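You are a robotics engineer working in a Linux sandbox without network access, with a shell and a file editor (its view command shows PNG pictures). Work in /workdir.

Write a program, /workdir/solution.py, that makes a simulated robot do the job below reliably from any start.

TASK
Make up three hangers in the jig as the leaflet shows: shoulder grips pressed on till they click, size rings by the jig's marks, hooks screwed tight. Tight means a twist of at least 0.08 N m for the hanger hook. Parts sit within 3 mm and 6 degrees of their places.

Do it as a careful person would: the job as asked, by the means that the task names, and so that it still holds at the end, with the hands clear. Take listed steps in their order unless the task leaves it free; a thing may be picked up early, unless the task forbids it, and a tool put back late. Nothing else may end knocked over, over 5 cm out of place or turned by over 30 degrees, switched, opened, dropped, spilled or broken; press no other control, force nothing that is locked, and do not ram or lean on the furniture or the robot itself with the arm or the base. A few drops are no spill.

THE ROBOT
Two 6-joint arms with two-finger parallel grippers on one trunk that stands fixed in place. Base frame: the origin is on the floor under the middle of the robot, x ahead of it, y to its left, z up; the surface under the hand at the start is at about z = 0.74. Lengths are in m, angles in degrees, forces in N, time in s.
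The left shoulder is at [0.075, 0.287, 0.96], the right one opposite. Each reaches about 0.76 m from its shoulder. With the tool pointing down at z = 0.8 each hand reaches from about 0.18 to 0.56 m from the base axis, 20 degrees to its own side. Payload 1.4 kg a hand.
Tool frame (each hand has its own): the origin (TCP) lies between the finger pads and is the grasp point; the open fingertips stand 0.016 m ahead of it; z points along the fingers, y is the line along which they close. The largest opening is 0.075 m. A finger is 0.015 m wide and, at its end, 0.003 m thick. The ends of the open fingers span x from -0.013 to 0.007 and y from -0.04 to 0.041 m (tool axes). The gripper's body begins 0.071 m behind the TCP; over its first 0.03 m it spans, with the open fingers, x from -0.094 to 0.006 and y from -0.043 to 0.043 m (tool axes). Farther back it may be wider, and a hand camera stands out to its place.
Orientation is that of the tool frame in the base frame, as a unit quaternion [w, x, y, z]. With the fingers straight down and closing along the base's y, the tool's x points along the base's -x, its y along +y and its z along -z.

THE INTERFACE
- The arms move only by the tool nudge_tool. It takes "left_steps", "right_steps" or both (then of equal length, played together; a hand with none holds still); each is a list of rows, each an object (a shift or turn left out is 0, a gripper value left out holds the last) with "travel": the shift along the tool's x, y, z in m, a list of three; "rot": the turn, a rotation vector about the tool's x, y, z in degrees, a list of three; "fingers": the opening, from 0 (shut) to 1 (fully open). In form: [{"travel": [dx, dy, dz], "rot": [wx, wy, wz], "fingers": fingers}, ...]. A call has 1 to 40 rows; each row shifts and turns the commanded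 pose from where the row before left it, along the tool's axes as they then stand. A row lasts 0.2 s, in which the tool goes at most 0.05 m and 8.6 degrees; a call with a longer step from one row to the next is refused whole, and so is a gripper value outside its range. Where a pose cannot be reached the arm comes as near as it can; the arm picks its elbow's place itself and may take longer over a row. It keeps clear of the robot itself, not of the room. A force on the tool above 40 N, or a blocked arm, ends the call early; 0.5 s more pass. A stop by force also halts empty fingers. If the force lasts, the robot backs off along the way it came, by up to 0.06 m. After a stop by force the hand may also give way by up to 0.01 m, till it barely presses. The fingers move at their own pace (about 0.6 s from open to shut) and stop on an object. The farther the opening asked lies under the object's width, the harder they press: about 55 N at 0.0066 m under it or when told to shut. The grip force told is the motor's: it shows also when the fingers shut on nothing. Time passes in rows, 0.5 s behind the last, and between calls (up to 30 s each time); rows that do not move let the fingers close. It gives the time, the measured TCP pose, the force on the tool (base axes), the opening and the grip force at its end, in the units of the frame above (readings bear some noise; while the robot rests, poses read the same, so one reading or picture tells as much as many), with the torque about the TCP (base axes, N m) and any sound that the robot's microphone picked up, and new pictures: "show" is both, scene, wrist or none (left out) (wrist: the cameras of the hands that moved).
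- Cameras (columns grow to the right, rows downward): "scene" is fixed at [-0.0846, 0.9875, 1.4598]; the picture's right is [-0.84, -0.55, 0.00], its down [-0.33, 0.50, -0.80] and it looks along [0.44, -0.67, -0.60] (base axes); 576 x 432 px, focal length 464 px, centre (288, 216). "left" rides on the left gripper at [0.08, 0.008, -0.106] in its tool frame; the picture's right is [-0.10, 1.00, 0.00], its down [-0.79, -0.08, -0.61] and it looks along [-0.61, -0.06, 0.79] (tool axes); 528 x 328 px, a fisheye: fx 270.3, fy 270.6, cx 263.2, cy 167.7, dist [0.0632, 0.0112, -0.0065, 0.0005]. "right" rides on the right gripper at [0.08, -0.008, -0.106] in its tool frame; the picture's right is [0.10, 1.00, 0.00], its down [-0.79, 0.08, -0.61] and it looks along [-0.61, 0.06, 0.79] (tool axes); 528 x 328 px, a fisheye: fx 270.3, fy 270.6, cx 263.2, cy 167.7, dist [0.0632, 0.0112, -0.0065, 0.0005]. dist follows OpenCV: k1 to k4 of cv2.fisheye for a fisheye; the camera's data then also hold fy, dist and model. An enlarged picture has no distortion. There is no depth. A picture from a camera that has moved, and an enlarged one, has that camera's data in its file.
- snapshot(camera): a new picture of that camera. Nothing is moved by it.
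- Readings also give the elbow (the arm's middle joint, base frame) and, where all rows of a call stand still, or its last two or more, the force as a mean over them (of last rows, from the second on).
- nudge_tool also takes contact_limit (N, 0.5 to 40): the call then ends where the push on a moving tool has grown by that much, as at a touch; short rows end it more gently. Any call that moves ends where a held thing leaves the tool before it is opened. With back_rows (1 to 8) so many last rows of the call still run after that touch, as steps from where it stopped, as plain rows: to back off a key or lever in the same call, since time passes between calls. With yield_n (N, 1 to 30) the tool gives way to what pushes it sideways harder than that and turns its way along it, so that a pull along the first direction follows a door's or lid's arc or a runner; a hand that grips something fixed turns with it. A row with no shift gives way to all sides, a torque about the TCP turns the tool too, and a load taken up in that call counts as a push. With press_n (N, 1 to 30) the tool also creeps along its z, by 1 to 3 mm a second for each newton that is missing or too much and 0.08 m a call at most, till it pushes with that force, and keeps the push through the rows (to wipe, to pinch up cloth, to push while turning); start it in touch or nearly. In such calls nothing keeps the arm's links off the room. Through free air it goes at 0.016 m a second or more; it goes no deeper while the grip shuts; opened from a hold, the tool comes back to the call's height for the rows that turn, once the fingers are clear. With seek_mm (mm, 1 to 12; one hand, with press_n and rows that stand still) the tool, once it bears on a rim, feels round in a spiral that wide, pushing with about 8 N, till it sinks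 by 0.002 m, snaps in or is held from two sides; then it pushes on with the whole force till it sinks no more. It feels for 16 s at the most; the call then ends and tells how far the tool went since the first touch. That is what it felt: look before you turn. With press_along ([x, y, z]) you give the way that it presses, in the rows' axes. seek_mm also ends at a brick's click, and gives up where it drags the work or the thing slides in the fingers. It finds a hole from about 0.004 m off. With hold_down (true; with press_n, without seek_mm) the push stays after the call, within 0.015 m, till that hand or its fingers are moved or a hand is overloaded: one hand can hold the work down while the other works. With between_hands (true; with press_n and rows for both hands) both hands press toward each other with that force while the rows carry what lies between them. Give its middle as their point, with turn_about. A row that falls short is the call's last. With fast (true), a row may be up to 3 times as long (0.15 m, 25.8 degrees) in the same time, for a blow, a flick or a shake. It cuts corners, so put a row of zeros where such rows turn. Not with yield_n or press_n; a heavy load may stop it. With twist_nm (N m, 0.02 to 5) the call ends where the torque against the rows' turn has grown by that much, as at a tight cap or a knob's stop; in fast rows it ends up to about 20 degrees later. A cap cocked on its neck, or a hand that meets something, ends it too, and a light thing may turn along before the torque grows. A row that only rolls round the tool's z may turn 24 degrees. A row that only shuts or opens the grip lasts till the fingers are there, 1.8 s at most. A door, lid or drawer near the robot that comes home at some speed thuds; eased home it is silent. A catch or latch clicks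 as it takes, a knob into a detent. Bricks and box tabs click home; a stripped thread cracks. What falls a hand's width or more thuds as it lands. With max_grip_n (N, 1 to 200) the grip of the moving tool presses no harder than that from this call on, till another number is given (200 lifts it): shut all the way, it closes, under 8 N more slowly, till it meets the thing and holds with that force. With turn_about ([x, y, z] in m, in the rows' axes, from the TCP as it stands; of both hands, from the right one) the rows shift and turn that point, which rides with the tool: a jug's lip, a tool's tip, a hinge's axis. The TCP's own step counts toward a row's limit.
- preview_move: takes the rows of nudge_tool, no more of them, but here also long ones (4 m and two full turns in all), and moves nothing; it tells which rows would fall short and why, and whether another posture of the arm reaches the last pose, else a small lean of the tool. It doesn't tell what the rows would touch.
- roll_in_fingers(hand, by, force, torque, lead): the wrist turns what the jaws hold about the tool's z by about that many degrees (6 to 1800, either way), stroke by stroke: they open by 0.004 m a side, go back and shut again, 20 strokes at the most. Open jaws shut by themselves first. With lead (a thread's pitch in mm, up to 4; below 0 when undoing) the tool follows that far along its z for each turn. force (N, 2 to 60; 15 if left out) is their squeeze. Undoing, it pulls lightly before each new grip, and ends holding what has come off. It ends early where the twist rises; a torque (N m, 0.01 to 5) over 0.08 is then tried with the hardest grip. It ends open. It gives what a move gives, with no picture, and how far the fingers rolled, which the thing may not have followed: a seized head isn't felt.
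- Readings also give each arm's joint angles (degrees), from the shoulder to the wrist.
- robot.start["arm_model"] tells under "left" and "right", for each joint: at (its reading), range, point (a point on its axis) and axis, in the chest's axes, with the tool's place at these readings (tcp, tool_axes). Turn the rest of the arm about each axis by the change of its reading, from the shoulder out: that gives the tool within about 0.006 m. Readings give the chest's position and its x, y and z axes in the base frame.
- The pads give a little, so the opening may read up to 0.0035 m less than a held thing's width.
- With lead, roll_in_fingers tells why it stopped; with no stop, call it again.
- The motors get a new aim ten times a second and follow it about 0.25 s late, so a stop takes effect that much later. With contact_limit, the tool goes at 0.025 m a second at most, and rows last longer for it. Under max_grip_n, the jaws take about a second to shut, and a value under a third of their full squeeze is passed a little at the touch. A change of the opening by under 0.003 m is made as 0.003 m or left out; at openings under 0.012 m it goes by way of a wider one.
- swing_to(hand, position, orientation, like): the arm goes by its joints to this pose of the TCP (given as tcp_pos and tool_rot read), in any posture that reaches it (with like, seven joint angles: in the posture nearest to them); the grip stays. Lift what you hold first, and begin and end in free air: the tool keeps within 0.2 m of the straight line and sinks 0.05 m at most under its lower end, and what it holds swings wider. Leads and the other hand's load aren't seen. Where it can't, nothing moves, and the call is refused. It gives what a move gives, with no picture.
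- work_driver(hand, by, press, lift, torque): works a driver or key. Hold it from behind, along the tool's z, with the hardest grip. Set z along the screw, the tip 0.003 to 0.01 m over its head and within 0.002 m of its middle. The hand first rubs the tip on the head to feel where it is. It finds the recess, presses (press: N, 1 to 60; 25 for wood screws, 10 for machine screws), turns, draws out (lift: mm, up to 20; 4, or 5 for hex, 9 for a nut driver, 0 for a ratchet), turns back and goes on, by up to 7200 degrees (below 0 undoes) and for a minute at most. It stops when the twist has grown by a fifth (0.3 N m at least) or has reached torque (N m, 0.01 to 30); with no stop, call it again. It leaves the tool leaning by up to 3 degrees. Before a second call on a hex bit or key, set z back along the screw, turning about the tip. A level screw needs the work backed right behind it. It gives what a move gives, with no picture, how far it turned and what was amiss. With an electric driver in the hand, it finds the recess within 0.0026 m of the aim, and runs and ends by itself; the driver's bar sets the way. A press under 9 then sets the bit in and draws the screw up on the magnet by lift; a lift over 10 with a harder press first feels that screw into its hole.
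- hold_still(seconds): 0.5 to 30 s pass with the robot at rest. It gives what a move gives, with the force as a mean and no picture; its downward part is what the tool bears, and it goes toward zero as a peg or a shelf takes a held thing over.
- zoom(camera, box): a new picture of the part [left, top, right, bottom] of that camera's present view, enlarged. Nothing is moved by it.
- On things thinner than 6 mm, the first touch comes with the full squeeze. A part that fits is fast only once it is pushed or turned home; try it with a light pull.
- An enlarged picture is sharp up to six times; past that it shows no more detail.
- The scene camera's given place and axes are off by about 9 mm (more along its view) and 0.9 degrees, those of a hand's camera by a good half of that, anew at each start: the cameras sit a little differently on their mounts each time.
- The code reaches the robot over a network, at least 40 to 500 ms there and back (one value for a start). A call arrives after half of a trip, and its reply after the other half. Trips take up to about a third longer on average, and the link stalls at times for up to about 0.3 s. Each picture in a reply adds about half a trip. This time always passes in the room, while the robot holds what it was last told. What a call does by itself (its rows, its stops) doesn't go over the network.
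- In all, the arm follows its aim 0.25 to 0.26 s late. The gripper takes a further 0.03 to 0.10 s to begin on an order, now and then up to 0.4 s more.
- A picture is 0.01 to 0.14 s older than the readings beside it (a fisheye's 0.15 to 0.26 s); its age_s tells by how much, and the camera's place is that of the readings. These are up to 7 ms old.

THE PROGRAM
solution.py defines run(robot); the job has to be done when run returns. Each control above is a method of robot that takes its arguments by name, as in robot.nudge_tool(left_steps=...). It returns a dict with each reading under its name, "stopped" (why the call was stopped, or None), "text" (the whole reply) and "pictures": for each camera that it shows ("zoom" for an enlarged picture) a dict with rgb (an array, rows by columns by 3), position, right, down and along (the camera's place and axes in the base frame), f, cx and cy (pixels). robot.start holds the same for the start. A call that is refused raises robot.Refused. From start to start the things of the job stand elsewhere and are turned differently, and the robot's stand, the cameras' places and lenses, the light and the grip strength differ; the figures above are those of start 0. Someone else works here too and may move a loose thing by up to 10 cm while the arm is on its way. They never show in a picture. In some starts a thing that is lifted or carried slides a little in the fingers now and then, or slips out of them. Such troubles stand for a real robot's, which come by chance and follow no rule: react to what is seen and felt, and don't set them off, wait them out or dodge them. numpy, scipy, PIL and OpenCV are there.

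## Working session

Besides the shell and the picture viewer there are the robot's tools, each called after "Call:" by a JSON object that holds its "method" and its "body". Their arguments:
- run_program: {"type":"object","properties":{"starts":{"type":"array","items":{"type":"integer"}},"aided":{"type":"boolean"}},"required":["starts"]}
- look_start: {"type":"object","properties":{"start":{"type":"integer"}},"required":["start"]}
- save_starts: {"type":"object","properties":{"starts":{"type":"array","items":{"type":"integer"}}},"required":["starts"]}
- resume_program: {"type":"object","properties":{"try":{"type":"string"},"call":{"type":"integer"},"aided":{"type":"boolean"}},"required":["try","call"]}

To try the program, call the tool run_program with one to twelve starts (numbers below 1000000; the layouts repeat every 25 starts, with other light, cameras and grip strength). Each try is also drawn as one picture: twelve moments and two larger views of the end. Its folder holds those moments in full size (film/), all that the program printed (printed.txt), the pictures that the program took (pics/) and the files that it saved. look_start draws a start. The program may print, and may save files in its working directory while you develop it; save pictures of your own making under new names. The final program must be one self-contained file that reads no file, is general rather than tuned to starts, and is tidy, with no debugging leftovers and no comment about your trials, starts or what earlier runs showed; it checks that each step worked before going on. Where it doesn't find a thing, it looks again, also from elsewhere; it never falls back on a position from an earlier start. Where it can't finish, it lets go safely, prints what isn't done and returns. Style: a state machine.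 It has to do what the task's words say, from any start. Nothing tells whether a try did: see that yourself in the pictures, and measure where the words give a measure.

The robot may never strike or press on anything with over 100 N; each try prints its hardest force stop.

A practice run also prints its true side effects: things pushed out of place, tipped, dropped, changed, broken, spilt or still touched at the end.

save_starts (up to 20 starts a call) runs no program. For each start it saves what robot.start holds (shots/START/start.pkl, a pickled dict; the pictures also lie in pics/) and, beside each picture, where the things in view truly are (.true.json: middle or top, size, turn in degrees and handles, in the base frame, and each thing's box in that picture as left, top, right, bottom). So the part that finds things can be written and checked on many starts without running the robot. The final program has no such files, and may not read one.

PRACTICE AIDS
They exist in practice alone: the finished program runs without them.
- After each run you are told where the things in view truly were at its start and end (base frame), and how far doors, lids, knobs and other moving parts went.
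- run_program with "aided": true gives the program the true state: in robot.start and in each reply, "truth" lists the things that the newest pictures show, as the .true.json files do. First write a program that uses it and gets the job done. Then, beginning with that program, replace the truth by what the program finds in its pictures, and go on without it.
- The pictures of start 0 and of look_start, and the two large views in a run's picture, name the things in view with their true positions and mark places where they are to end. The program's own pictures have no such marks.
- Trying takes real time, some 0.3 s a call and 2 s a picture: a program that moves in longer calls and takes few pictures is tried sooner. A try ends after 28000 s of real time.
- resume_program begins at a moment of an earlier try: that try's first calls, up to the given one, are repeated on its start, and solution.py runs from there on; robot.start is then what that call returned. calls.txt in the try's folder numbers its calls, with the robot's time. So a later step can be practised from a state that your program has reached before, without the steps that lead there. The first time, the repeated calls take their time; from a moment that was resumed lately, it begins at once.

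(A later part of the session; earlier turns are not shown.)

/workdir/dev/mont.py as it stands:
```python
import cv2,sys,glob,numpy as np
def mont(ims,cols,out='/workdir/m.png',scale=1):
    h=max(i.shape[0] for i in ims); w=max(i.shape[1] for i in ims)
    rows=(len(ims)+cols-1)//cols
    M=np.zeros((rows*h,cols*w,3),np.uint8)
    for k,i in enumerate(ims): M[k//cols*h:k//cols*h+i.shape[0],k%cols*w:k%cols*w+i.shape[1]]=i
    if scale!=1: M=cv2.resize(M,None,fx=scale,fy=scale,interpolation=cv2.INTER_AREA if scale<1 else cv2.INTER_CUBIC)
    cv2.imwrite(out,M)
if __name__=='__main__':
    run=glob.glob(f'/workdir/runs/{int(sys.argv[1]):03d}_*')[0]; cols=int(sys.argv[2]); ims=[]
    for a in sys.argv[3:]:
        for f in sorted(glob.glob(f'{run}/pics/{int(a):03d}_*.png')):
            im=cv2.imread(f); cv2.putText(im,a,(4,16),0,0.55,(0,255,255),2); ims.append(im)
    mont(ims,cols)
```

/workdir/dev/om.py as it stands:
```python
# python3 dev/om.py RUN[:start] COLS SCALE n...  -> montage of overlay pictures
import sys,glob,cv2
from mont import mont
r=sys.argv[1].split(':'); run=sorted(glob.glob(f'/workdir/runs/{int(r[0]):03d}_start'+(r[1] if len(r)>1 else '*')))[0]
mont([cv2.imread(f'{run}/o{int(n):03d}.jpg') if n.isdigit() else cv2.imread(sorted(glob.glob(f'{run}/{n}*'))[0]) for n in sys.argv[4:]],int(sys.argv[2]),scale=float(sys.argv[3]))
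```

Call:
{"method": "run_program", "body": {"starts": [26,27,28,29,30,31,33,34,35,36]}}

```text
start 26: the program ran to its end; ended at 738 s after 519 calls; force stops 0; side effects: none; picture: runs/028_start26/film.png
truly, at the start (base frame, m): hanger bar middle [0.6, 0.349, 0.746], turned -178.0 degrees; red size ring middle [0.446, -0.389, 0.747], turned 17.0 degrees; hanger bar middle [0.578, 0.48, 0.746], turned 179.0 degrees; green size ring middle [0.392, -0.306, 0.747], turned 146.0 degrees; hanger bar middle [0.573, -0.203, 0.746], turned -1.0 degrees; yellow size ring middle [0.512, -0.426, 0.747], turned -67.0 degrees; hanger hook middle [0.648, -0.313, 0.794], turned -91.0 degrees; shoulder grip middle [0.385, 0.252, 0.748], turned -84.0 degrees; shoulder grip middle [0.436, 0.238, 0.748], turned 166.0 degrees; hanger hook middle [0.578, -0.312, 0.794], turned -91.0 degrees; shoulder grip middle [0.443, 0.091, 0.748], turned -126.0 degrees; shoulder grip middle [0.376, 0.093, 0.748], turned -49.0 degrees; hanger hook middle [0.508, -0.312, 0.794], turned -91.0 degrees; shoulder grip middle [0.406, 0.028, 0.748], turned 171.0 degrees; shoulder grip middle [0.397, -0.022, 0.748], turned 70.0 degrees; hook holder middle [0.578, -0.312, 0.751], turned -91.0 degrees
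truly, at the end (base frame, m): hanger bar middle [0.595, 0.07, 0.819], turned 90.0 degrees; red size ring middle [0.446, -0.389, 0.747], turned 17.0 degrees; hanger bar middle [0.665, 0.07, 0.82], turned 90.0 degrees; green size ring middle [0.392, -0.306, 0.747], turned 146.0 degrees; hanger bar middle [0.525, 0.069, 0.819], turned 90.0 degrees; yellow size ring middle [0.512, -0.426, 0.747], turned -67.0 degrees; hanger hook middle [0.648, -0.313, 0.794], turned -91.0 degrees; shoulder grip middle [0.385, 0.252, 0.748], turned -84.0 degrees; shoulder grip middle [0.436, 0.238, 0.748], turned 166.0 degrees; hanger hook middle [0.578, -0.312, 0.794], turned -91.0 degrees; shoulder grip middle [0.443, 0.091, 0.748], turned -126.0 degrees; shoulder grip middle [0.376, 0.093, 0.748], turned -49.0 degrees; hanger hook middle [0.508, -0.312, 0.794], turned -91.0 degrees; shoulder grip middle [0.406, 0.028, 0.748], turned 171.0 degrees; shoulder grip middle [0.397, -0.022, 0.748], turned 70.0 degrees
CHOOSE: no arm can bring a grip to its place
CHOOSE: no arm can bring a grip to its place
CHOOSE: no arm can bring a grip to its place
CHOOSE: no arm can bring a grip to its place
CHOOSE: no arm can bring a grip to its place
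CHOOSE: no arm can bring a grip to its place
CHOOSE: no arm can bring a grip to its place
CHOOSE: no arm can bring a grip to its place
CHOOSE: no arm can bring a grip to its place
CHOOSE: no arm can bring a grip to its place
CHOOSE: no arm can bring a grip to its place
CHOOSE: no arm can bring a grip to its place
not done: the left grip of the far hanger
not done: the right grip of the far hanger
not done: the left grip of the middle hanger
not done: the right grip of the middle hanger
not done: the left grip of the near hanger
not done: the right grip of the near hanger
not done: the ring of the far hanger
not done: the ring of the middle hanger
not done: the ring of the near hanger
not done: the hook of the far hanger
not done: the hook of the middle hanger
not done: the hook of the near hanger
calls 519 cpu 145 done 3 MB 145

start 27: the program ran to its end; ended at 1199 s after 802 calls; force stops 0; side effects: none; picture: runs/028_start27/film.png
truly, at the start (base frame, m): hanger bar middle [0.463, 0.593, 0.746], turned -178.0 degrees; red size ring middle [0.456, -0.207, 0.747], turned 18.0 degrees; hanger bar middle [0.483, 0.743, 0.746], turned 178.0 degrees; green size ring middle [0.31, -0.137, 0.747], turned 3.0 degrees; hanger bar middle [0.473, 0.044, 0.746], turned -11.0 degrees; yellow size ring middle [0.331, -0.063, 0.747], turned 1.0 degrees; hanger hook middle [0.696, -0.079, 0.794], turned -86.0 degrees; shoulder grip middle [0.35, 0.441, 0.748], turned 58.0 degrees; shoulder grip middle [0.328, 0.377, 0.748], turned 156.0 degrees; hanger hook middle [0.627, -0.083, 0.794], turned -86.0 degrees; shoulder grip middle [0.287, 0.262, 0.748], turned -64.0 degrees; shoulder grip middle [0.299, 0.325, 0.748], turned 1.0 degrees; hanger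 hook middle [0.557, -0.088, 0.794], turned -86.0 degrees; shoulder grip middle [0.364, 0.311, 0.748], turned 178.0 degrees; shoulder grip middle [0.325, 0.176, 0.748], turned -104.0 degrees; hook holder middle [0.627, -0.083, 0.751], turned -86.0 degrees
truly, at the end (base frame, m): hanger bar middle [0.565, 0.32, 0.819], turned 90.0 degrees; red size ring middle [0.456, -0.207, 0.747], turned 18.0 degrees; hanger bar middle [0.425, 0.319, 0.82], turned 90.0 degrees; green size ring middle [0.31, -0.137, 0.747], turned 3.0 degrees; hanger bar middle [0.495, 0.32, 0.819], turned 90.0 degrees; yellow size ring middle [0.331, -0.063, 0.747], turned 1.0 degrees; hanger hook middle [0.696, -0.079, 0.794], turned -86.0 degrees; shoulder grip middle [0.35, 0.441, 0.748], turned 58.0 degrees; shoulder grip middle [0.328, 0.377, 0.748], turned 156.0 degrees; hanger hook middle [0.627, -0.083, 0.794], turned -86.0 degrees; shoulder grip middle [0.308, 0.159, 0.748], turned 50.0 degrees; shoulder grip middle [0.299, 0.325, 0.748], turned 1.0 degrees; hanger hook middle [0.557, -0.088, 0.794], turned -86.0 degrees; shoulder grip middle [0.364, 0.311, 0.748], turned 178.0 degrees; shoulder grip middle [0.34, 0.051, 0.748], turned -120.0 degrees
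PICK: the grip is not where it was
DELIVER: the bar is not to be seen
DELIVER: the bar is not to be seen
DELIVER: the grip slipped out of the fingers
not done: the left grip of the far hanger
not done: the right grip of the far hanger
not done: the left grip of the middle hanger
not done: the right grip of the middle hanger
not done: the left grip of the near hanger
not done: the right grip of the near hanger
not done: the ring of the far hanger
not done: the ring of the middle hanger
not done: the ring of the near hanger
not done: the hook of the far hanger
not done: the hook of the middle hanger
not done: the hook of the near hanger
calls 802 cpu 226 done 3 MB 146

start 28: the program ran to its end; ended at 1493 s after 958 calls; force stops 0; side effects: none; picture: runs/028_start28/film.png
truly, at the start (base frame, m): hanger bar middle [0.418, 0.49, 0.746], turned 180.0 degrees; red size ring middle [0.32, -0.209, 0.747], turned -144.0 degrees; hanger bar middle [0.436, 0.64, 0.746], turned -175.0 degrees; green size ring middle [0.258, -0.267, 0.747], turned -145.0 degrees; hanger bar middle [0.42, -0.065, 0.746], turned -2.0 degrees; yellow size ring middle [0.323, -0.285, 0.747], turned 48.0 degrees; hanger hook middle [0.551, -0.2, 0.794], turned -59.0 degrees; shoulder grip middle [0.291, 0.334, 0.748], turned -32.0 degrees; shoulder grip middle [0.232, 0.361, 0.748], turned 133.0 degrees; hanger hook middle [0.491, -0.236, 0.794], turned -59.0 degrees; shoulder grip middle [0.268, 0.27, 0.748], turned -132.0 degrees; shoulder grip middle [0.219, 0.219, 0.748], turned -158.0 degrees; hanger hook middle [0.431, -0.272, 0.794], turned -59.0 degrees; shoulder grip middle [0.262, 0.116, 0.748], turned -118.0 degrees; shoulder grip middle [0.275,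 0.022, 0.748], turned 176.0 degrees; hook holder middle [0.491, -0.236, 0.751], turned -59.0 degrees
truly, at the end (base frame, m): hanger bar middle [0.445, 0.219, 0.819], turned 90.0 degrees; red size ring middle [0.32, -0.209, 0.747], turned -144.0 degrees; hanger bar middle [0.515, 0.22, 0.82], turned 90.0 degrees; green size ring middle [0.258, -0.267, 0.747], turned -145.0 degrees; hanger bar middle [0.375, 0.22, 0.82], turned 90.0 degrees; yellow size ring middle [0.323, -0.285, 0.747], turned 48.0 degrees; hanger hook middle [0.551, -0.2, 0.794], turned -59.0 degrees; shoulder grip middle [0.291, 0.334, 0.748], turned -32.0 degrees; shoulder grip middle [0.232, 0.361, 0.748], turned 133.0 degrees; hanger hook middle [0.491, -0.236, 0.794], turned -59.0 degrees; shoulder grip middle [0.268, 0.27, 0.748], turned -132.0 degrees; shoulder grip middle [0.219, 0.219, 0.748], turned -158.0 degrees; hanger hook middle [0.431, -0.272, 0.794], turned -59.0 degrees; shoulder grip middle [0.516, 0.385, 0.792], turned -90.0 degrees; shoulder grip middle [0.275, 0.022, 0.748], turned 176.0 degrees
DELIVER: the bar is not to be seen at its spot
FASTEN: the bar is not to be seen
FASTEN: the bar is not to be seen
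FASTEN: the grip did not click home
FASTEN: the bar is not to be seen
FASTEN: the bar is not to be seen
FASTEN: the bar is not to be seen
FASTEN: the grip did not click home
FASTEN: the grip did not click home
FASTEN: the grip did not click home
FASTEN: the grip did not click home
FASTEN: the grip did not click home
FASTEN: the grip did not click home
not done: the left grip of the far hanger
not done: the right grip of the far hanger
not done: the left grip of the middle hanger
not done: the right grip of the middle hanger
not done: the left grip of the near hanger
not done: the right grip of the near hanger
not done: the ring of the far hanger
not done: the ring of the middle hanger
not done: the ring of the near hanger
not done: the hook of the far hanger
not done: the hook of the middle hanger
not done: the hook of the near hanger
calls 958 cpu 224 done 3 MB 146

start 29: the program ran to its end; ended at 632 s after 491 calls; force stops 0; side effects: none; picture: runs/028_start29/film.png
truly, at the start (base frame, m): hanger bar middle [0.425, 0.504, 0.746], turned 180.0 degrees; red size ring middle [0.27, -0.212, 0.747], turned -135.0 degrees; hanger bar middle [0.428, 0.632, 0.746], turned 174.0 degrees; green size ring middle [0.298, -0.275, 0.747], turned -67.0 degrees; hanger bar middle [0.434, -0.102, 0.746], turned 4.0 degrees; yellow size ring middle [0.338, -0.213, 0.747], turned 93.0 degrees; hanger hook middle [0.57, -0.212, 0.794], turned -88.0 degrees; shoulder grip middle [0.262, 0.408, 0.748], turned -65.0 degrees; shoulder grip middle [0.256, 0.353, 0.748], turned 132.0 degrees; hanger hook middle [0.5, -0.215, 0.794], turned -88.0 degrees; shoulder grip middle [0.267, 0.255, 0.748], turned -61.0 degrees; shoulder grip middle [0.245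, 0.188, 0.748], turned -110.0 degrees; hanger hook middle [0.43, -0.218, 0.794], turned -88.0 degrees; shoulder grip middle [0.294, 0.166, 0.748], turned 108.0 degrees; shoulder grip middle [0.295, -0.003, 0.748], turned 132.0 degrees; hook holder middle [0.5, -0.215, 0.751], turned -88.0 degrees
truly, at the end (base frame, m): hanger bar middle [0.215, 0.628, 0.746], turned -105.0 degrees; red size ring middle [0.27, -0.212, 0.747], turned -135.0 degrees; hanger bar middle [0.428, 0.632, 0.746], turned 174.0 degrees; green size ring middle [0.298, -0.275, 0.747], turned -67.0 degrees; hanger bar middle [0.434, -0.102, 0.746], turned 4.0 degrees; yellow size ring middle [0.338, -0.213, 0.747], turned 93.0 degrees; hanger hook middle [0.57, -0.212, 0.794], turned -88.0 degrees; shoulder grip middle [0.262, 0.408, 0.748], turned -65.0 degrees; shoulder grip middle [0.256, 0.353, 0.748], turned 132.0 degrees; hanger hook middle [0.5, -0.215, 0.794], turned -88.0 degrees; shoulder grip middle [0.267, 0.255, 0.748], turned -61.0 degrees; shoulder grip middle [0.245, 0.188, 0.748], turned -110.0 degrees; hanger hook middle [0.43, -0.218, 0.794], turned -88.0 degrees; shoulder grip middle [0.294, 0.166, 0.748], turned 108.0 degrees; shoulder grip middle [0.295, -0.003, 0.748], turned 132.0 degrees
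DELIVER: the bar is not to be seen at its spot
DELIVER: the bar is not to be seen at its spot
not done: the bar of the far hanger
not done: the bar of the middle hanger
not done: the bar of the near hanger
not done: the left grip of the far hanger
not done: the right grip of the far hanger
not done: the left grip of the middle hanger
not done: the right grip of the middle hanger
not done: the left grip of the near hanger
not done: the right grip of the near hanger
not done: the ring of the far hanger
not done: the ring of the middle hanger
not done: the ring of the near hanger
not done: the hook of the far hanger
not done: the hook of the middle hanger
not done: the hook of the near hanger
calls 491 cpu 114 done 0 MB 145

start 30: the program ran to its end; ended at 809 s after 559 calls; force stops 0; side effects: none; picture: runs/028_start30/film.png
truly, at the start (base frame, m): hanger bar middle [0.525, 0.504, 0.746], turned 180.0 degrees; red size ring middle [0.476, -0.183, 0.747], turned -20.0 degrees; hanger bar middle [0.555, 0.649, 0.746], turned -168.0 degrees; green size ring middle [0.415, -0.252, 0.747], turned -163.0 degrees; hanger bar middle [0.516, -0.088, 0.746], turned 2.0 degrees; yellow size ring middle [0.371, -0.173, 0.747], turned -92.0 degrees; hanger hook middle [0.689, -0.187, 0.794], turned -87.0 degrees; shoulder grip middle [0.389, 0.298, 0.748], turned 141.0 degrees; shoulder grip middle [0.406, 0.396, 0.748], turned 169.0 degrees; hanger hook middle [0.62, -0.19, 0.794], turned -87.0 degrees; shoulder grip middle [0.34, 0.367, 0.748], turned -114.0 degrees; shoulder grip middle [0.362, 0.196, 0.748], turned 20.0 degrees; hanger hook middle [0.55, -0.193, 0.794], turned -87.0 degrees; shoulder grip middle [0.397, 0.141, 0.748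], turned 129.0 degrees; shoulder grip middle [0.33, 0.088, 0.748], turned 88.0 degrees; scrap tray middle [0.52, -0.62, 0.755], turned -90.0 degrees
truly, at the end (base frame, m): hanger bar middle [0.475, 0.22, 0.82], turned 90.0 degrees; red size ring middle [0.476, -0.183, 0.747], turned -20.0 degrees; hanger bar middle [0.545, 0.219, 0.819], turned 90.0 degrees; green size ring middle [0.415, -0.252, 0.747], turned -163.0 degrees; hanger bar middle [0.615, 0.22, 0.819], turned 90.0 degrees; yellow size ring middle [0.371, -0.173, 0.747], turned -92.0 degrees; hanger hook middle [0.689, -0.187, 0.794], turned -87.0 degrees; shoulder grip middle [0.389, 0.298, 0.748], turned 141.0 degrees; shoulder grip middle [0.406, 0.396, 0.748], turned 169.0 degrees; hanger hook middle [0.62, -0.19, 0.794], turned -87.0 degrees; shoulder grip middle [0.34, 0.367, 0.748], turned -114.0 degrees; shoulder grip middle [0.362, 0.196, 0.748], turned 20.0 degrees; hanger hook middle [0.55, -0.193, 0.794], turned -87.0 degrees; shoulder grip middle [0.397, 0.141, 0.748], turned 129.0 degrees; shoulder grip middle [0.33, 0.088, 0.748], turned 88.0 degrees
CHOOSE: no arm can bring a grip to its place
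CHOOSE: no arm can bring a grip to its place
CHOOSE: no arm can bring a grip to its place
CHOOSE: no arm can bring a grip to its place
CHOOSE: no arm can bring a grip to its place
CHOOSE: no arm can bring a grip to its place
CHOOSE: no arm can bring a grip to its place
CHOOSE: no arm can bring a grip to its place
CHOOSE: no arm can bring a grip to its place
CHOOSE: no arm can bring a grip to its place
CHOOSE: no arm can bring a grip to its place
CHOOSE: no arm can bring a grip to its place
not done: the left grip of the far hanger
not done: the right grip of the far hanger
not done: the left grip of the middle hanger
not done: the right grip of the middle hanger
not done: the left grip of the near hanger
not done: the right grip of the near hanger
not done: the ring of the far hanger
not done: the ring of the middle hanger
not done: the ring of the near hanger
not done: the hook of the far hanger
not done: the hook of the middle hanger
not done: the hook of the near hanger
calls 559 cpu 188 done 3 MB 146

start 31: the program ran to its end; ended at 883 s after 590 calls; force stops 0; side effects: none; picture: runs/028_start31/film.png
truly, at the start (base frame, m): hanger bar middle [0.475, 0.504, 0.746], turned 180.0 degrees; red size ring middle [0.424, -0.312, 0.747], turned -2.0 degrees; hanger bar middle [0.496, 0.642, 0.746], turned -175.0 degrees; green size ring middle [0.349, -0.099, 0.747], turned -63.0 degrees; hanger bar middle [0.568, -0.094, 0.746], turned 4.0 degrees; yellow size ring middle [0.349, -0.186, 0.747], turned -24.0 degrees; hanger hook middle [0.625, -0.216, 0.794], turned -95.0 degrees; shoulder grip middle [0.352, 0.363, 0.748], turned 21.0 degrees; shoulder grip middle [0.353, 0.246, 0.748], turned -110.0 degrees; hanger hook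 middle [0.555, -0.21, 0.794], turned -95.0 degrees; shoulder grip middle [0.303, 0.245, 0.748], turned -119.0 degrees; shoulder grip middle [0.303, 0.169, 0.748], turned -8.0 degrees; hanger hook middle [0.486, -0.203, 0.794], turned -95.0 degrees; shoulder grip middle [0.356, 0.123, 0.748], turned 176.0 degrees; shoulder grip middle [0.34, -0.008, 0.748], turned 138.0 degrees; hook holder middle [0.555, -0.21, 0.751], turned -95.0 degrees
truly, at the end (base frame, m): hanger bar middle [0.565, 0.219, 0.819], turned 90.0 degrees; red size ring middle [0.424, -0.312, 0.747], turned -2.0 degrees; hanger bar middle [0.495, 0.219, 0.819], turned 90.0 degrees; hanger bar middle [0.425, 0.22, 0.819], turned 90.0 degrees; hanger hook middle [0.625, -0.216, 0.794], turned -95.0 degrees; shoulder grip middle [0.352, 0.363, 0.748], turned 21.0 degrees; shoulder grip middle [0.353, 0.246, 0.748], turned -110.0 degrees; hanger hook middle [0.555, -0.21, 0.794], turned -95.0 degrees; shoulder grip middle [0.565, 0.375, 0.789], turned 90.0 degrees; shoulder grip middle [0.303, 0.169, 0.748], turned -8.0 degrees; hanger hook middle [0.486, -0.203, 0.794], turned -95.0 degrees; shoulder grip middle [0.356, 0.123, 0.748], turned 176.0 degrees
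CHOOSE: no arm can bring a grip to its place
CHOOSE: no arm can bring a grip to its place
CHOOSE: no arm can bring a grip to its place
CHOOSE: no arm can bring a grip to its place
CHOOSE: no arm can bring a grip to its place
CHOOSE: no arm can bring a grip to its place
CHOOSE: no arm can bring a grip to its place
CHOOSE: no arm can bring a grip to its place
CHOOSE: no arm can bring a grip to its place
CHOOSE: no arm can bring a grip to its place
CHOOSE: no arm can bring a grip to its place
CHOOSE: no arm can bring a grip to its place
not done: the right grip of the far hanger
not done: the left grip of the middle hanger
not done: the right grip of the middle hanger
not done: the left grip of the near hanger
not done: the right grip of the near hanger
not done: the ring of the far hanger
not done: the ring of the middle hanger
not done: the ring of the near hanger
not done: the hook of the far hanger
not done: the hook of the middle hanger
not done: the hook of the near hanger
calls 590 cpu 194 done 4 MB 145

start 33: the program ran to its end; ended at 2973 s after 1832 calls; force stops 0; side effects: none; picture: runs/028_start33/film.png
truly, at the start (base frame, m): hanger bar middle [0.407, 0.599, 0.746], turned 179.0 degrees; red size ring middle [0.41, -0.143, 0.747], turned 110.0 degrees; hanger bar middle [0.525, 0.738, 0.746], turned -178.0 degrees; green size ring middle [0.287, -0.092, 0.747], turned 145.0 degrees; hanger bar middle [0.427, 0.001, 0.746], turned 2.0 degrees; yellow size ring middle [0.468, -0.201, 0.747], turned 37.0 degrees; hanger hook middle [0.666, -0.119, 0.794], turned -95.0 degrees; shoulder grip middle [0.262, 0.5, 0.748], turned 55.0 degrees; shoulder grip middle [0.258, 0.393, 0.748], turned -146.0 degrees; hanger hook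 middle [0.596, -0.113, 0.794], turned -95.0 degrees; shoulder grip middle [0.258, 0.319, 0.748], turned 76.0 degrees; shoulder grip middle [0.312, 0.321, 0.748], turned 103.0 degrees; hanger hook middle [0.527, -0.106, 0.794], turned -95.0 degrees; shoulder grip middle [0.272, 0.221, 0.748], turned -61.0 degrees; shoulder grip middle [0.253, 0.11, 0.748], turned 81.0 degrees; scrap tray middle [0.42, -0.52, 0.755], turned -90.0 degrees
truly, at the end (base frame, m): hanger bar middle [0.515, 0.32, 0.819], turned 90.0 degrees; red size ring middle [0.516, 0.32, 0.851], turned 106.0 degrees; hanger bar middle [0.375, 0.321, 0.819], turned 90.0 degrees; green size ring middle [0.445, 0.321, 0.851], turned 169.0 degrees; hanger bar middle [0.445, 0.32, 0.819], turned 90.0 degrees; yellow size ring middle [0.376, 0.321, 0.851], turned 142.0 degrees; hanger hook middle [0.375, 0.32, 0.9], turned -76.0 degrees; shoulder grip middle [0.514, 0.164, 0.789], turned 90.0 degrees; shoulder grip middle [0.444, 0.164, 0.789], turned 90.0 degrees; hanger hook middle [0.445, 0.32, 0.9], turned -59.0 degrees; shoulder grip middle [0.375, 0.165, 0.789], turned -90.0 degrees; shoulder grip middle [0.376, 0.477, 0.789], turned 90.0 degrees; hanger hook middle [0.515, 0.32, 0.9], turned -90.0 degrees; shoulder grip middle [0.446, 0.476, 0.789], turned 90.0 degrees; shoulder grip middle [0.516, 0.476, 0.789], turned -90.0 degrees; scrap tray middle [0.42, -0.52, 0.755], turned -90.0 degrees
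calls 1832 cpu 320 done 15 MB 149

start 34: the program ran to its end; ended at 725 s after 497 calls; force stops 0; side effects: none; picture: runs/028_start34/film.png
truly, at the start (base frame, m): hanger bar middle [0.557, 0.44, 0.746], turned 178.0 degrees; red size ring middle [0.392, -0.223, 0.747], turned -18.0 degrees; hanger bar middle [0.595, 0.58, 0.746], turned 178.0 degrees; green size ring middle [0.459, -0.339, 0.747], turned -161.0 degrees; hanger bar middle [0.573, -0.11, 0.746], turned 0.0 degrees; yellow size ring middle [0.559, -0.188, 0.747], turned -166.0 degrees; hanger hook middle [0.636, -0.241, 0.794], turned -88.0 degrees; shoulder grip middle [0.442, 0.282, 0.748], turned 28.0 degrees; shoulder grip middle [0.395, 0.197, 0.748], turned -147.0 degrees; hanger hook middle [0.566, -0.244, 0.794], turned -88.0 degrees; shoulder grip middle [0.469, 0.204, 0.748], turned 70.0 degrees; shoulder grip middle [0.442, 0.114, 0.748], turned 35.0 degrees; hanger hook middle [0.496, -0.246, 0.794], turned -88.0 degrees; shoulder grip middle [0.397, 0.062, 0.748], turned 11.0 degrees; shoulder grip middle [0.432, 0.0, 0.748], turned 172.0 degrees; hook holder middle [0.566, -0.244, 0.751], turned -88.0 degrees
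truly, at the end (base frame, m): hanger bar middle [0.665, 0.169, 0.819], turned 90.0 degrees; red size ring middle [0.392, -0.223, 0.747], turned -18.0 degrees; hanger bar middle [0.595, 0.17, 0.819], turned 90.0 degrees; green size ring middle [0.459, -0.339, 0.747], turned -161.0 degrees; hanger bar middle [0.525, 0.169, 0.82], turned 90.0 degrees; yellow size ring middle [0.559, -0.188, 0.747], turned -166.0 degrees; hanger hook middle [0.636, -0.241, 0.794], turned -88.0 degrees; shoulder grip middle [0.442, 0.282, 0.748], turned 28.0 degrees; shoulder grip middle [0.395, 0.197, 0.748], turned -147.0 degrees; hanger hook middle [0.566, -0.244, 0.794], turned -88.0 degrees; shoulder grip middle [0.469, 0.204, 0.748], turned 70.0 degrees; shoulder grip middle [0.442, 0.114, 0.748], turned 35.0 degrees; hanger hook middle [0.496, -0.246, 0.794], turned -88.0 degrees; shoulder grip middle [0.397, 0.062, 0.748], turned 11.0 degrees; shoulder grip middle [0.432, 0.0, 0.748], turned 172.0 degrees
CHOOSE: no arm can bring a grip to its place
CHOOSE: no arm can bring a grip to its place
CHOOSE: no arm can bring a grip to its place
CHOOSE: no arm can bring a grip to its place
CHOOSE: no arm can bring a grip to its place
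CHOOSE: no arm can bring a grip to its place
CHOOSE: no arm can bring a grip to its place
CHOOSE: no arm can bring a grip to its place
CHOOSE: no arm can bring a grip to its place
CHOOSE: no arm can bring a grip to its place
CHOOSE: no arm can bring a grip to its place
CHOOSE: no arm can bring a grip to its place
not done: the left grip of the far hanger
not done: the right grip of the far hanger
not done: the left grip of the middle hanger
not done: the right grip of the middle hanger
not done: the left grip of the near hanger
not done: the right grip of the near hanger
not done: the ring of the far hanger
not done: the ring of the middle hanger
not done: the ring of the near hanger
not done: the hook of the far hanger
not done: the hook of the middle hanger
not done: the hook of the near hanger
calls 497 cpu 170 done 3 MB 145

start 35: the program ran to its end; ended at 634 s after 505 calls; force stops 0; side effects: none; picture: runs/028_start35/film.png
truly, at the start (base frame, m): hanger bar middle [0.51, 0.496, 0.746], turned -179.0 degrees; red size ring middle [0.352, -0.194, 0.747], turned 49.0 degrees; hanger bar middle [0.488, 0.65, 0.746], turned -179.0 degrees; green size ring middle [0.312, -0.338, 0.747], turned 101.0 degrees; hanger bar middle [0.47, -0.068, 0.746], turned -1.0 degrees; yellow size ring middle [0.423, -0.221, 0.747], turned -4.0 degrees; hanger hook middle [0.655, -0.169, 0.794], turned -61.0 degrees; shoulder grip middle [0.337, 0.379, 0.748], turned -36.0 degrees; shoulder grip middle [0.34, 0.328, 0.748], turned -84.0 degrees; hanger hook middle [0.594, -0.203, 0.794], turned -61.0 degrees; shoulder grip middle [0.293, 0.224, 0.748], turned 87.0 degrees; shoulder grip middle [0.351, 0.271, 0.748], turned 113.0 degrees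; hanger hook middle [0.533, -0.236, 0.794], turned -61.0 degrees; shoulder grip middle [0.35, 0.133, 0.748], turned -117.0 degrees; shoulder grip middle [0.305, 0.047, 0.748], turned -111.0 degrees; hook holder middle [0.594, -0.202, 0.751], turned -61.0 degrees
truly, at the end (base frame, m): hanger bar middle [0.51, 0.496, 0.746], turned -179.0 degrees; red size ring middle [0.352, -0.194, 0.747], turned 49.0 degrees; hanger bar middle [0.34, 0.641, 0.746], turned -120.0 degrees; hanger bar middle [0.47, -0.068, 0.746], turned -1.0 degrees; hanger hook middle [0.655, -0.169, 0.794], turned -61.0 degrees; shoulder grip middle [0.337, 0.379, 0.748], turned -36.0 degrees; shoulder grip middle [0.34, 0.328, 0.748], turned -84.0 degrees; hanger hook middle [0.594, -0.203, 0.794], turned -61.0 degrees; shoulder grip middle [0.293, 0.224, 0.748], turned 87.0 degrees; shoulder grip middle [0.351, 0.271, 0.748], turned 113.0 degrees; hanger hook middle [0.533, -0.236, 0.794], turned -61.0 degrees; shoulder grip middle [0.35, 0.133, 0.748], turned -117.0 degrees; shoulder grip middle [0.305, 0.047, 0.748], turned -111.0 degrees
PICK: the fingers did not get the bar
DELIVER: the bar is not to be seen at its spot
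DELIVER: the bar is not to be seen at its spot
not done: the bar of the far hanger
not done: the bar of the middle hanger
not done: the bar of the near hanger
not done: the left grip of the far hanger
not done: the right grip of the far hanger
not done: the left grip of the middle hanger
not done: the right grip of the middle hanger
not done: the left grip of the near hanger
not done: the right grip of the near hanger
not done: the ring of the far hanger
not done: the ring of the middle hanger
not done: the ring of the near hanger
not done: the hook of the far hanger
not done: the hook of the middle hanger
not done: the hook of the near hanger
calls 505 cpu 103 done 0 MB 145

start 36: the program ran to its end; ended at 1022 s after 592 calls; force stops 0; side effects: none; picture: runs/028_start36/film.png
truly, at the start (base frame, m): hanger bar middle [0.52, 0.502, 0.746], turned -180.0 degrees; red size ring middle [0.376, -0.139, 0.747], turned 168.0 degrees; hanger bar middle [0.512, 0.651, 0.746], turned 174.0 degrees; green size ring middle [0.371, -0.188, 0.747], turned 152.0 degrees; hanger bar middle [0.462, -0.048, 0.746], turned 1.0 degrees; yellow size ring middle [0.456, -0.196, 0.747], turned 89.0 degrees; hanger hook middle [0.715, -0.17, 0.794], turned -70.0 degrees; shoulder grip middle [0.309, 0.349, 0.748], turned -80.0 degrees; shoulder grip middle [0.357, 0.293, 0.748], turned 19.0 degrees; hanger hook middle [0.65, -0.195, 0.794], turned -70.0 degrees; shoulder grip middle [0.313, 0.209, 0.748], turned -12.0 degrees; shoulder grip middle [0.368, 0.191, 0.748], turned -135.0 degrees; hanger hook middle [0.584, -0.219, 0.794], turned -70.0 degrees; shoulder grip middle [0.366, 0.106, 0.748], turned 0.0 degrees; shoulder grip middle [0.3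, 0.055, 0.748], turned -164.0 degrees; hook holder middle [0.65, -0.195, 0.751], turned -70.0 degrees
truly, at the end (base frame, m): hanger bar middle [0.565, 0.219, 0.819], turned 90.0 degrees; red size ring middle [0.376, -0.139, 0.747], turned 168.0 degrees; hanger bar middle [0.495, 0.219, 0.819], turned 90.0 degrees; green size ring middle [0.371, -0.188, 0.747], turned 152.0 degrees; hanger bar middle [0.425, 0.219, 0.819], turned 90.0 degrees; hanger hook middle [0.715, -0.17, 0.794], turned -70.0 degrees; shoulder grip middle [0.564, 0.375, 0.789], turned -90.0 degrees; shoulder grip middle [0.357, 0.293, 0.748], turned 19.0 degrees; hanger hook middle [0.65, -0.195, 0.794], turned -70.0 degrees; shoulder grip middle [0.313, 0.209, 0.748], turned -12.0 degrees; shoulder grip middle [0.368, 0.191, 0.748], turned -135.0 degrees; hanger hook middle [0.584, -0.219, 0.794], turned -70.0 degrees; shoulder grip middle [0.366, 0.106, 0.748], turned 0.0 degrees; shoulder grip middle [0.3, 0.055, 0.748], turned -164.0 degrees
PICK: the bar is not where it was
CHOOSE: no arm can bring a grip to its place
CHOOSE: no arm can bring a grip to its place
CHOOSE: no arm can bring a grip to its place
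CHOOSE: no arm can bring a grip to its place
CHOOSE: no arm can bring a grip to its place
CHOOSE: no arm can bring a grip to its place
CHOOSE: no arm can bring a grip to its place
CHOOSE: no arm can bring a grip to its place
CHOOSE: no arm can bring a grip to its place
CHOOSE: no arm can bring a grip to its place
CHOOSE: no arm can bring a grip to its place
CHOOSE: no arm can bring a grip to its place
not done: the right grip of the far hanger
not done: the left grip of the middle hanger
not done: the right grip of the middle hanger
not done: the left grip of the near hanger
not done: the right grip of the near hanger
not done: the ring of the far hanger
not done: the ring of the middle hanger
not done: the ring of the near hanger
not done: the hook of the far hanger
not done: the hook of the middle hanger
not done: the hook of the near hanger
calls 592 cpu 210 done 4 MB 146
```

```bash
cd /workdir; grep -h TEXT runs/028_start*/log.txt | cut -c1-230 | head -12; for s in 29 35; do echo == $s; grep '^PICK\|^!! [A-Z]' runs/028_start$s/log.txt | cut -c1-140 | sed 's/\[the //;s/ of the//;s/ hanger\]//'| head -9; done; grep -B7 -m1 '!! DELIVER' runs/028_start29/log.txt | cut -c1-130;  grep -B7 -m1 '!! DELIVER' runs/028_start35/log.txt | cut -c1-130
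```

```text
  TEXT 2  | q -21 7 97 77 90 -20
  TEXT 2  | q 26 7 86 87 89 25
  TEXT 794 stopped in row 31 (left hand): the held thing left the tool; the commanded pose is now the measured one | q -9 58 54 72 105 -99
  TEXT 2  | q 42 13 88 78 90 42
  TEXT 551 left hand out of reach, approached as far as the arm can: row 1 (row 1: the arm would meet the robot's body; short by 0.008 m and 1.0 degrees) | q 40 21 133 18 91 17
  TEXT 2  | q 30 14 88 78 90 29
  TEXT 2  | q 29 12 89 78 90 29
  TEXT 2  | q 40 8 86 86 90 39
  TEXT 524 heard: snap | q -9 52 67 42 84 -19
  TEXT 2  | q 28 10 86 84 90 27
  TEXT 476 heard: snap | q -21 47 77 37 98 20
  TEXT 2  | q -26 6 98 77 91 -25
== 29
PICK call 98 cpu 46 bar far bar at 0.407 0.462 left w5 relay tilt 0>0
PICK call 134 cpu 50 bar far bar at 0.228 0.661 left w5 final tilt 32>58
!! DELIVER: the bar is not to be seen at its spot
!! DELIVER: the bar is not to be seen at its spot
PICK call 217 cpu 65 bar far bar at 0.228 0.659 left w5 relay tilt 0>0
PICK call 251 cpu 72 bar far bar at 0.231 0.631 left w5 relay tilt 0>0
PICK call 283 cpu 79 bar far bar at 0.232 0.629 left w5 relay tilt 0>0
PICK call 319 cpu 85 bar far bar at 0.231 0.630 left w5 relay tilt 0>0
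PICK call 352 cpu 91 bar far bar at 0.231 0.631 left w5 relay tilt 0>0
== 35
PICK call 98 cpu 36 bar far bar at 0.411 0.599 left w26 relay tilt 18>18
!! PICK: the fingers did not get the bar
PICK call 126 cpu 40 bar far bar at 0.452 0.600 left w26 relay tilt 18>18
PICK call 163 cpu 43 bar far bar at 0.352 0.618 left w5 final tilt 26>64
!! DELIVER: the bar is not to be seen at its spot
!! DELIVER: the bar is not to be seen at its spot
PICK call 257 cpu 61 bar far bar at 0.351 0.620 left w5 relay tilt 0>0
PICK call 296 cpu 67 bar far bar at 0.350 0.618 left w5 relay tilt 0>0
PICK call 330 cpu 74 bar far bar at 0.351 0.617 left w5 relay tilt 0>0
  o125 c158 l bar* 0.90/283/0.79/2 | -3.8 -0.0 0.9 0.0 1.3 0.3
  o126 c161 l jig 0.29/271/0.97/21 BAD | 6.8 -4.1 -1.2 -0.5 -0.4 -0.3
  o127 c162 l bar* 0.90/282/0.79/0 | 0.4 -0.2 0.0 -0.0 -0.4 0.1
  o128 c165 r jig 0.74/669/0.81/2 | -0.6 -0.9 -0.2 -0.2 -0.0 -0.0
  o129 c166 l jig 0.29/185/0.92/14 BAD | -1.2 0.3 2.6 -0.2 -0.1 -0.7
  o130 c167 r jig 0.73/667/0.81/3 | 0.2 0.1 0.3 0.0 -0.0 -0.0
  o131 c167 l bar* 0.33/373/0.23/5 BAD | -0.3 -1.9 -0.6 -2.3 -3.2 -1.4
!! DELIVER: the bar is not to be seen at its spot
  o86 c190 l bar* 0.97/237/0.84/1 | 0.7 -0.0 -0.0 -0.0 0.2 0.4
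  o87 c193 l jig 0.52/188/0.95/2 | -0.0 0.4 0.4 -0.0 0.0 0.1
  o88 c194 l bar* 0.97/227/0.84/0 | 0.1 -0.0 0.0 0.0 0.1 -0.1
  o89 c197 r jig 0.79/645/0.95/25 | 1.9 2.0 -0.0 0.0 0.2 0.5
  o90 c198 l jig 0.51/177/0.95/1 | 0.0 -0.1 -0.1 -0.0 -0.0 0.1
  o91 c199 r jig 0.79/649/0.49/4 | -0.2 0.1 0.2 0.0 0.1 0.2
  o92,93 c199 l bar* 0.53/601/0.19/9 BAD | 2.9 0.2 0.3 -0.1 -5.3 -0.4
!! DELIVER: the bar is not to be seen at its spot
```

```bash
cd /workdir && cp m.png /tmp/old.png; python3 dev/om.py 28:29 4 0.62 126 128 129 131 && cp m.png /tmp/a.png && python3 dev/om.py 28:35 4 0.62 87 91 92 93 && python3 -c "
import cv2,numpy as np
cv2.imwrite('m.png',np.vstack([cv2.imread('/tmp/a.png'),cv2.imread('m.png')]))"; grep -n 'jig' runs/028_start29/log.txt | head -30 | cut -c1-90 | awk '{printf "%s %s %s | ", $2,$4,$6} NR%5==0{print ""}'
```

```text
o1 l 0.52/698/0.94/7 | o2 r 0.92/700/0.94/6 | o3 r 0.89/700/0.98/8 | o73 l 0.39/700/0.81/6 | o86 l 0.44/700/0.95/6 | 
o89 l 0.41/698/0.78/14 | o90 r 0.92/699/0.94/3 | o92 r 0.91/700/0.98/2 | o105 l 0.52/700/0.79/7 | o106 l 0.41/699/0.75/14 | 
o107 l 0.40/700/0.79/9 | o108 r 0.87/699/0.95/6 | o109 r 0.88/700/0.92/7 | o110 r 0.87/700/0.91/1 | o115 l 0.00/0/0.00/0 | 
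o117 l 0.00/0/0.00/0 | o124 l 0.32/285/0.96/8 | o126 l 0.29/271/0.97/21 | o128 r 0.74/669/0.81/2 | o129 l 0.29/185/0.92/14 | 
o130 r 0.73/667/0.81/3 | o132 l 0.35/250/0.95/8 | o134 l 0.29/220/0.96/9 | o136 r 0.75/669/0.80/1 | o137 l 0.31/180/0.92/7 | 
o138 r 0.73/665/0.80/0 | o140 l 0.00/0/0.00/0 | o142 l 0.00/0/0.00/0 | o149 l 0.29/700/0.73/8 | o151 l 0.25/700/0.68/6 | 
```

View /workdir/m.png

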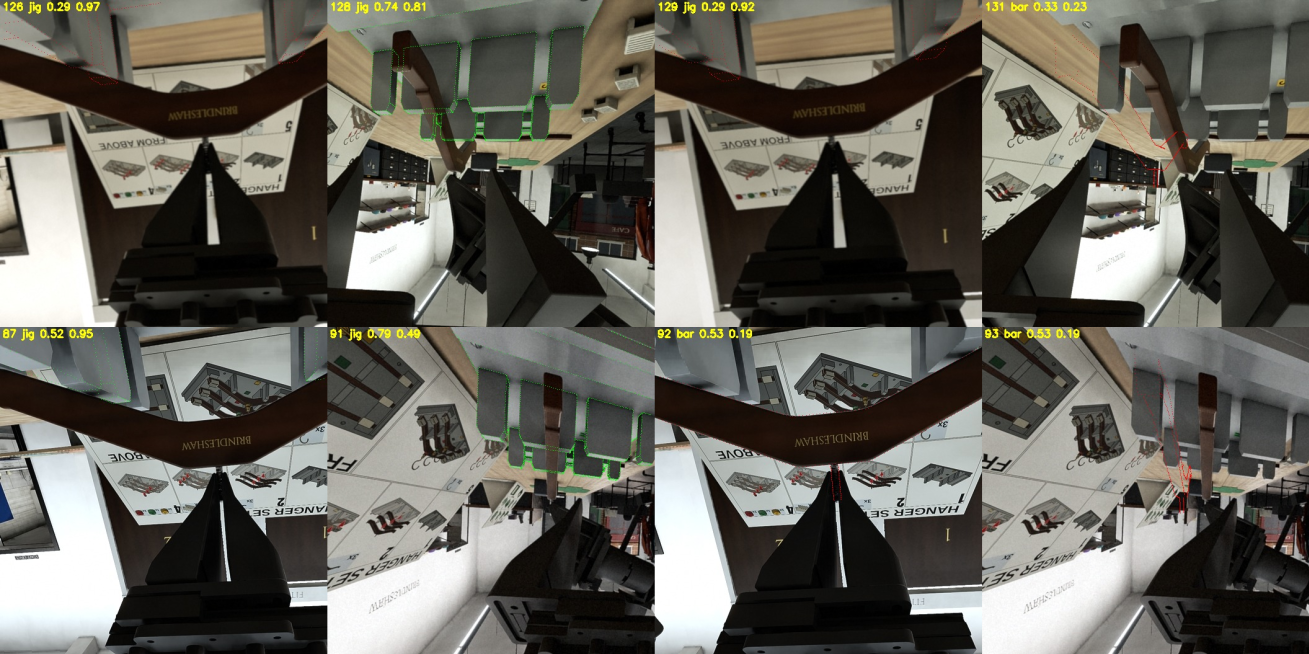

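```bash
cd /workdir && for s in 26 27 28 29 30 31 33 34 35 36; do echo -n "$s: "; grep 'jig' runs/028_start$s/log.txt | head -6 | awk '{printf "%s %s ",$3,$5}'; echo; done; python3 dev/om.py 28:29 3 0.7 1 2 73 && cp m.png /tmp/a.png && python3 dev/om.py 28:35 3 0.7 1 2 3 && python3 -c "
import cv2,numpy as np
cv2.imwrite('m.png',np.vstack([cv2.imread('/tmp/a.png'),cv2.imread('m.png')]))"; ls runs/028_start29/pics | head -20
```

```text
26: l 0.88/700/0.97/0 r 0.89/700/0.94/1 r 0.92/700/0.96/4 r 0.89/700/0.89/2 l 0.89/700/0.94/4 l 0.86/700/0.95/1 
27: l 0.68/697/0.97/7 r 0.88/700/0.97/11 r 0.81/700/0.97/6 l 0.59/700/0.88/16 l 0.73/700/0.89/28 l 0.52/700/0.94/35 
28: l 0.55/698/0.93/3 r 0.84/700/0.97/7 r 0.87/700/0.99/10 l 0.72/698/0.96/60 l 0.24/700/0.81/8 l 0.35/700/0.92/18 
29: l 0.52/698/0.94/7 r 0.92/700/0.94/6 r 0.89/700/0.98/8 l 0.39/700/0.81/6 l 0.44/700/0.95/6 l 0.41/698/0.78/14 
30: l 0.89/700/0.98/2 r 0.86/700/0.95/3 r 0.91/700/0.98/7 l 0.88/700/0.97/6 l 0.86/700/0.95/6 l 0.88/700/0.94/5 
31: l 0.87/700/0.97/2 r 0.86/700/0.94/3 r 0.88/700/0.96/2 l 0.87/700/0.91/2 l 0.81/700/0.95/7 l 0.87/700/0.94/1 
33: l 0.91/698/0.98/2 r 0.89/700/0.96/1 r 0.94/653/0.89/3 l 0.65/700/0.94/8 l 0.81/700/0.96/8 l 0.85/700/0.98/11 
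34: l 0.86/700/0.97/0 r 0.86/700/0.96/0 r 0.91/700/0.97/3 l 0.89/700/0.98/1 l 0.84/700/0.96/1 l 0.85/700/0.99/0 
35: l 0.59/699/0.91/3 r 0.65/700/0.97/5 r 0.70/700/0.99/11 l 0.51/698/0.85/4 l 0.49/700/0.92/3 l 0.57/700/0.76/1 
36: l 0.67/700/0.96/4 r 0.63/700/0.91/8 r 0.61/700/0.93/12 l 0.47/700/0.88/7 l 0.49/700/0.72/9 l 0.86/700/0.92/19 
000_left.json
000_left.png
000_right.json
000_right.png
000_scene.json
000_scene.png
011_left.json
011_left.png
012_zoom.json
012_zoom.png
013_zoom.json
013_zoom.png
020_right.json
020_right.png
021_zoom.json
021_zoom.png
022_zoom.json
022_zoom.png
026_zoom.json
026_zoom.png
```

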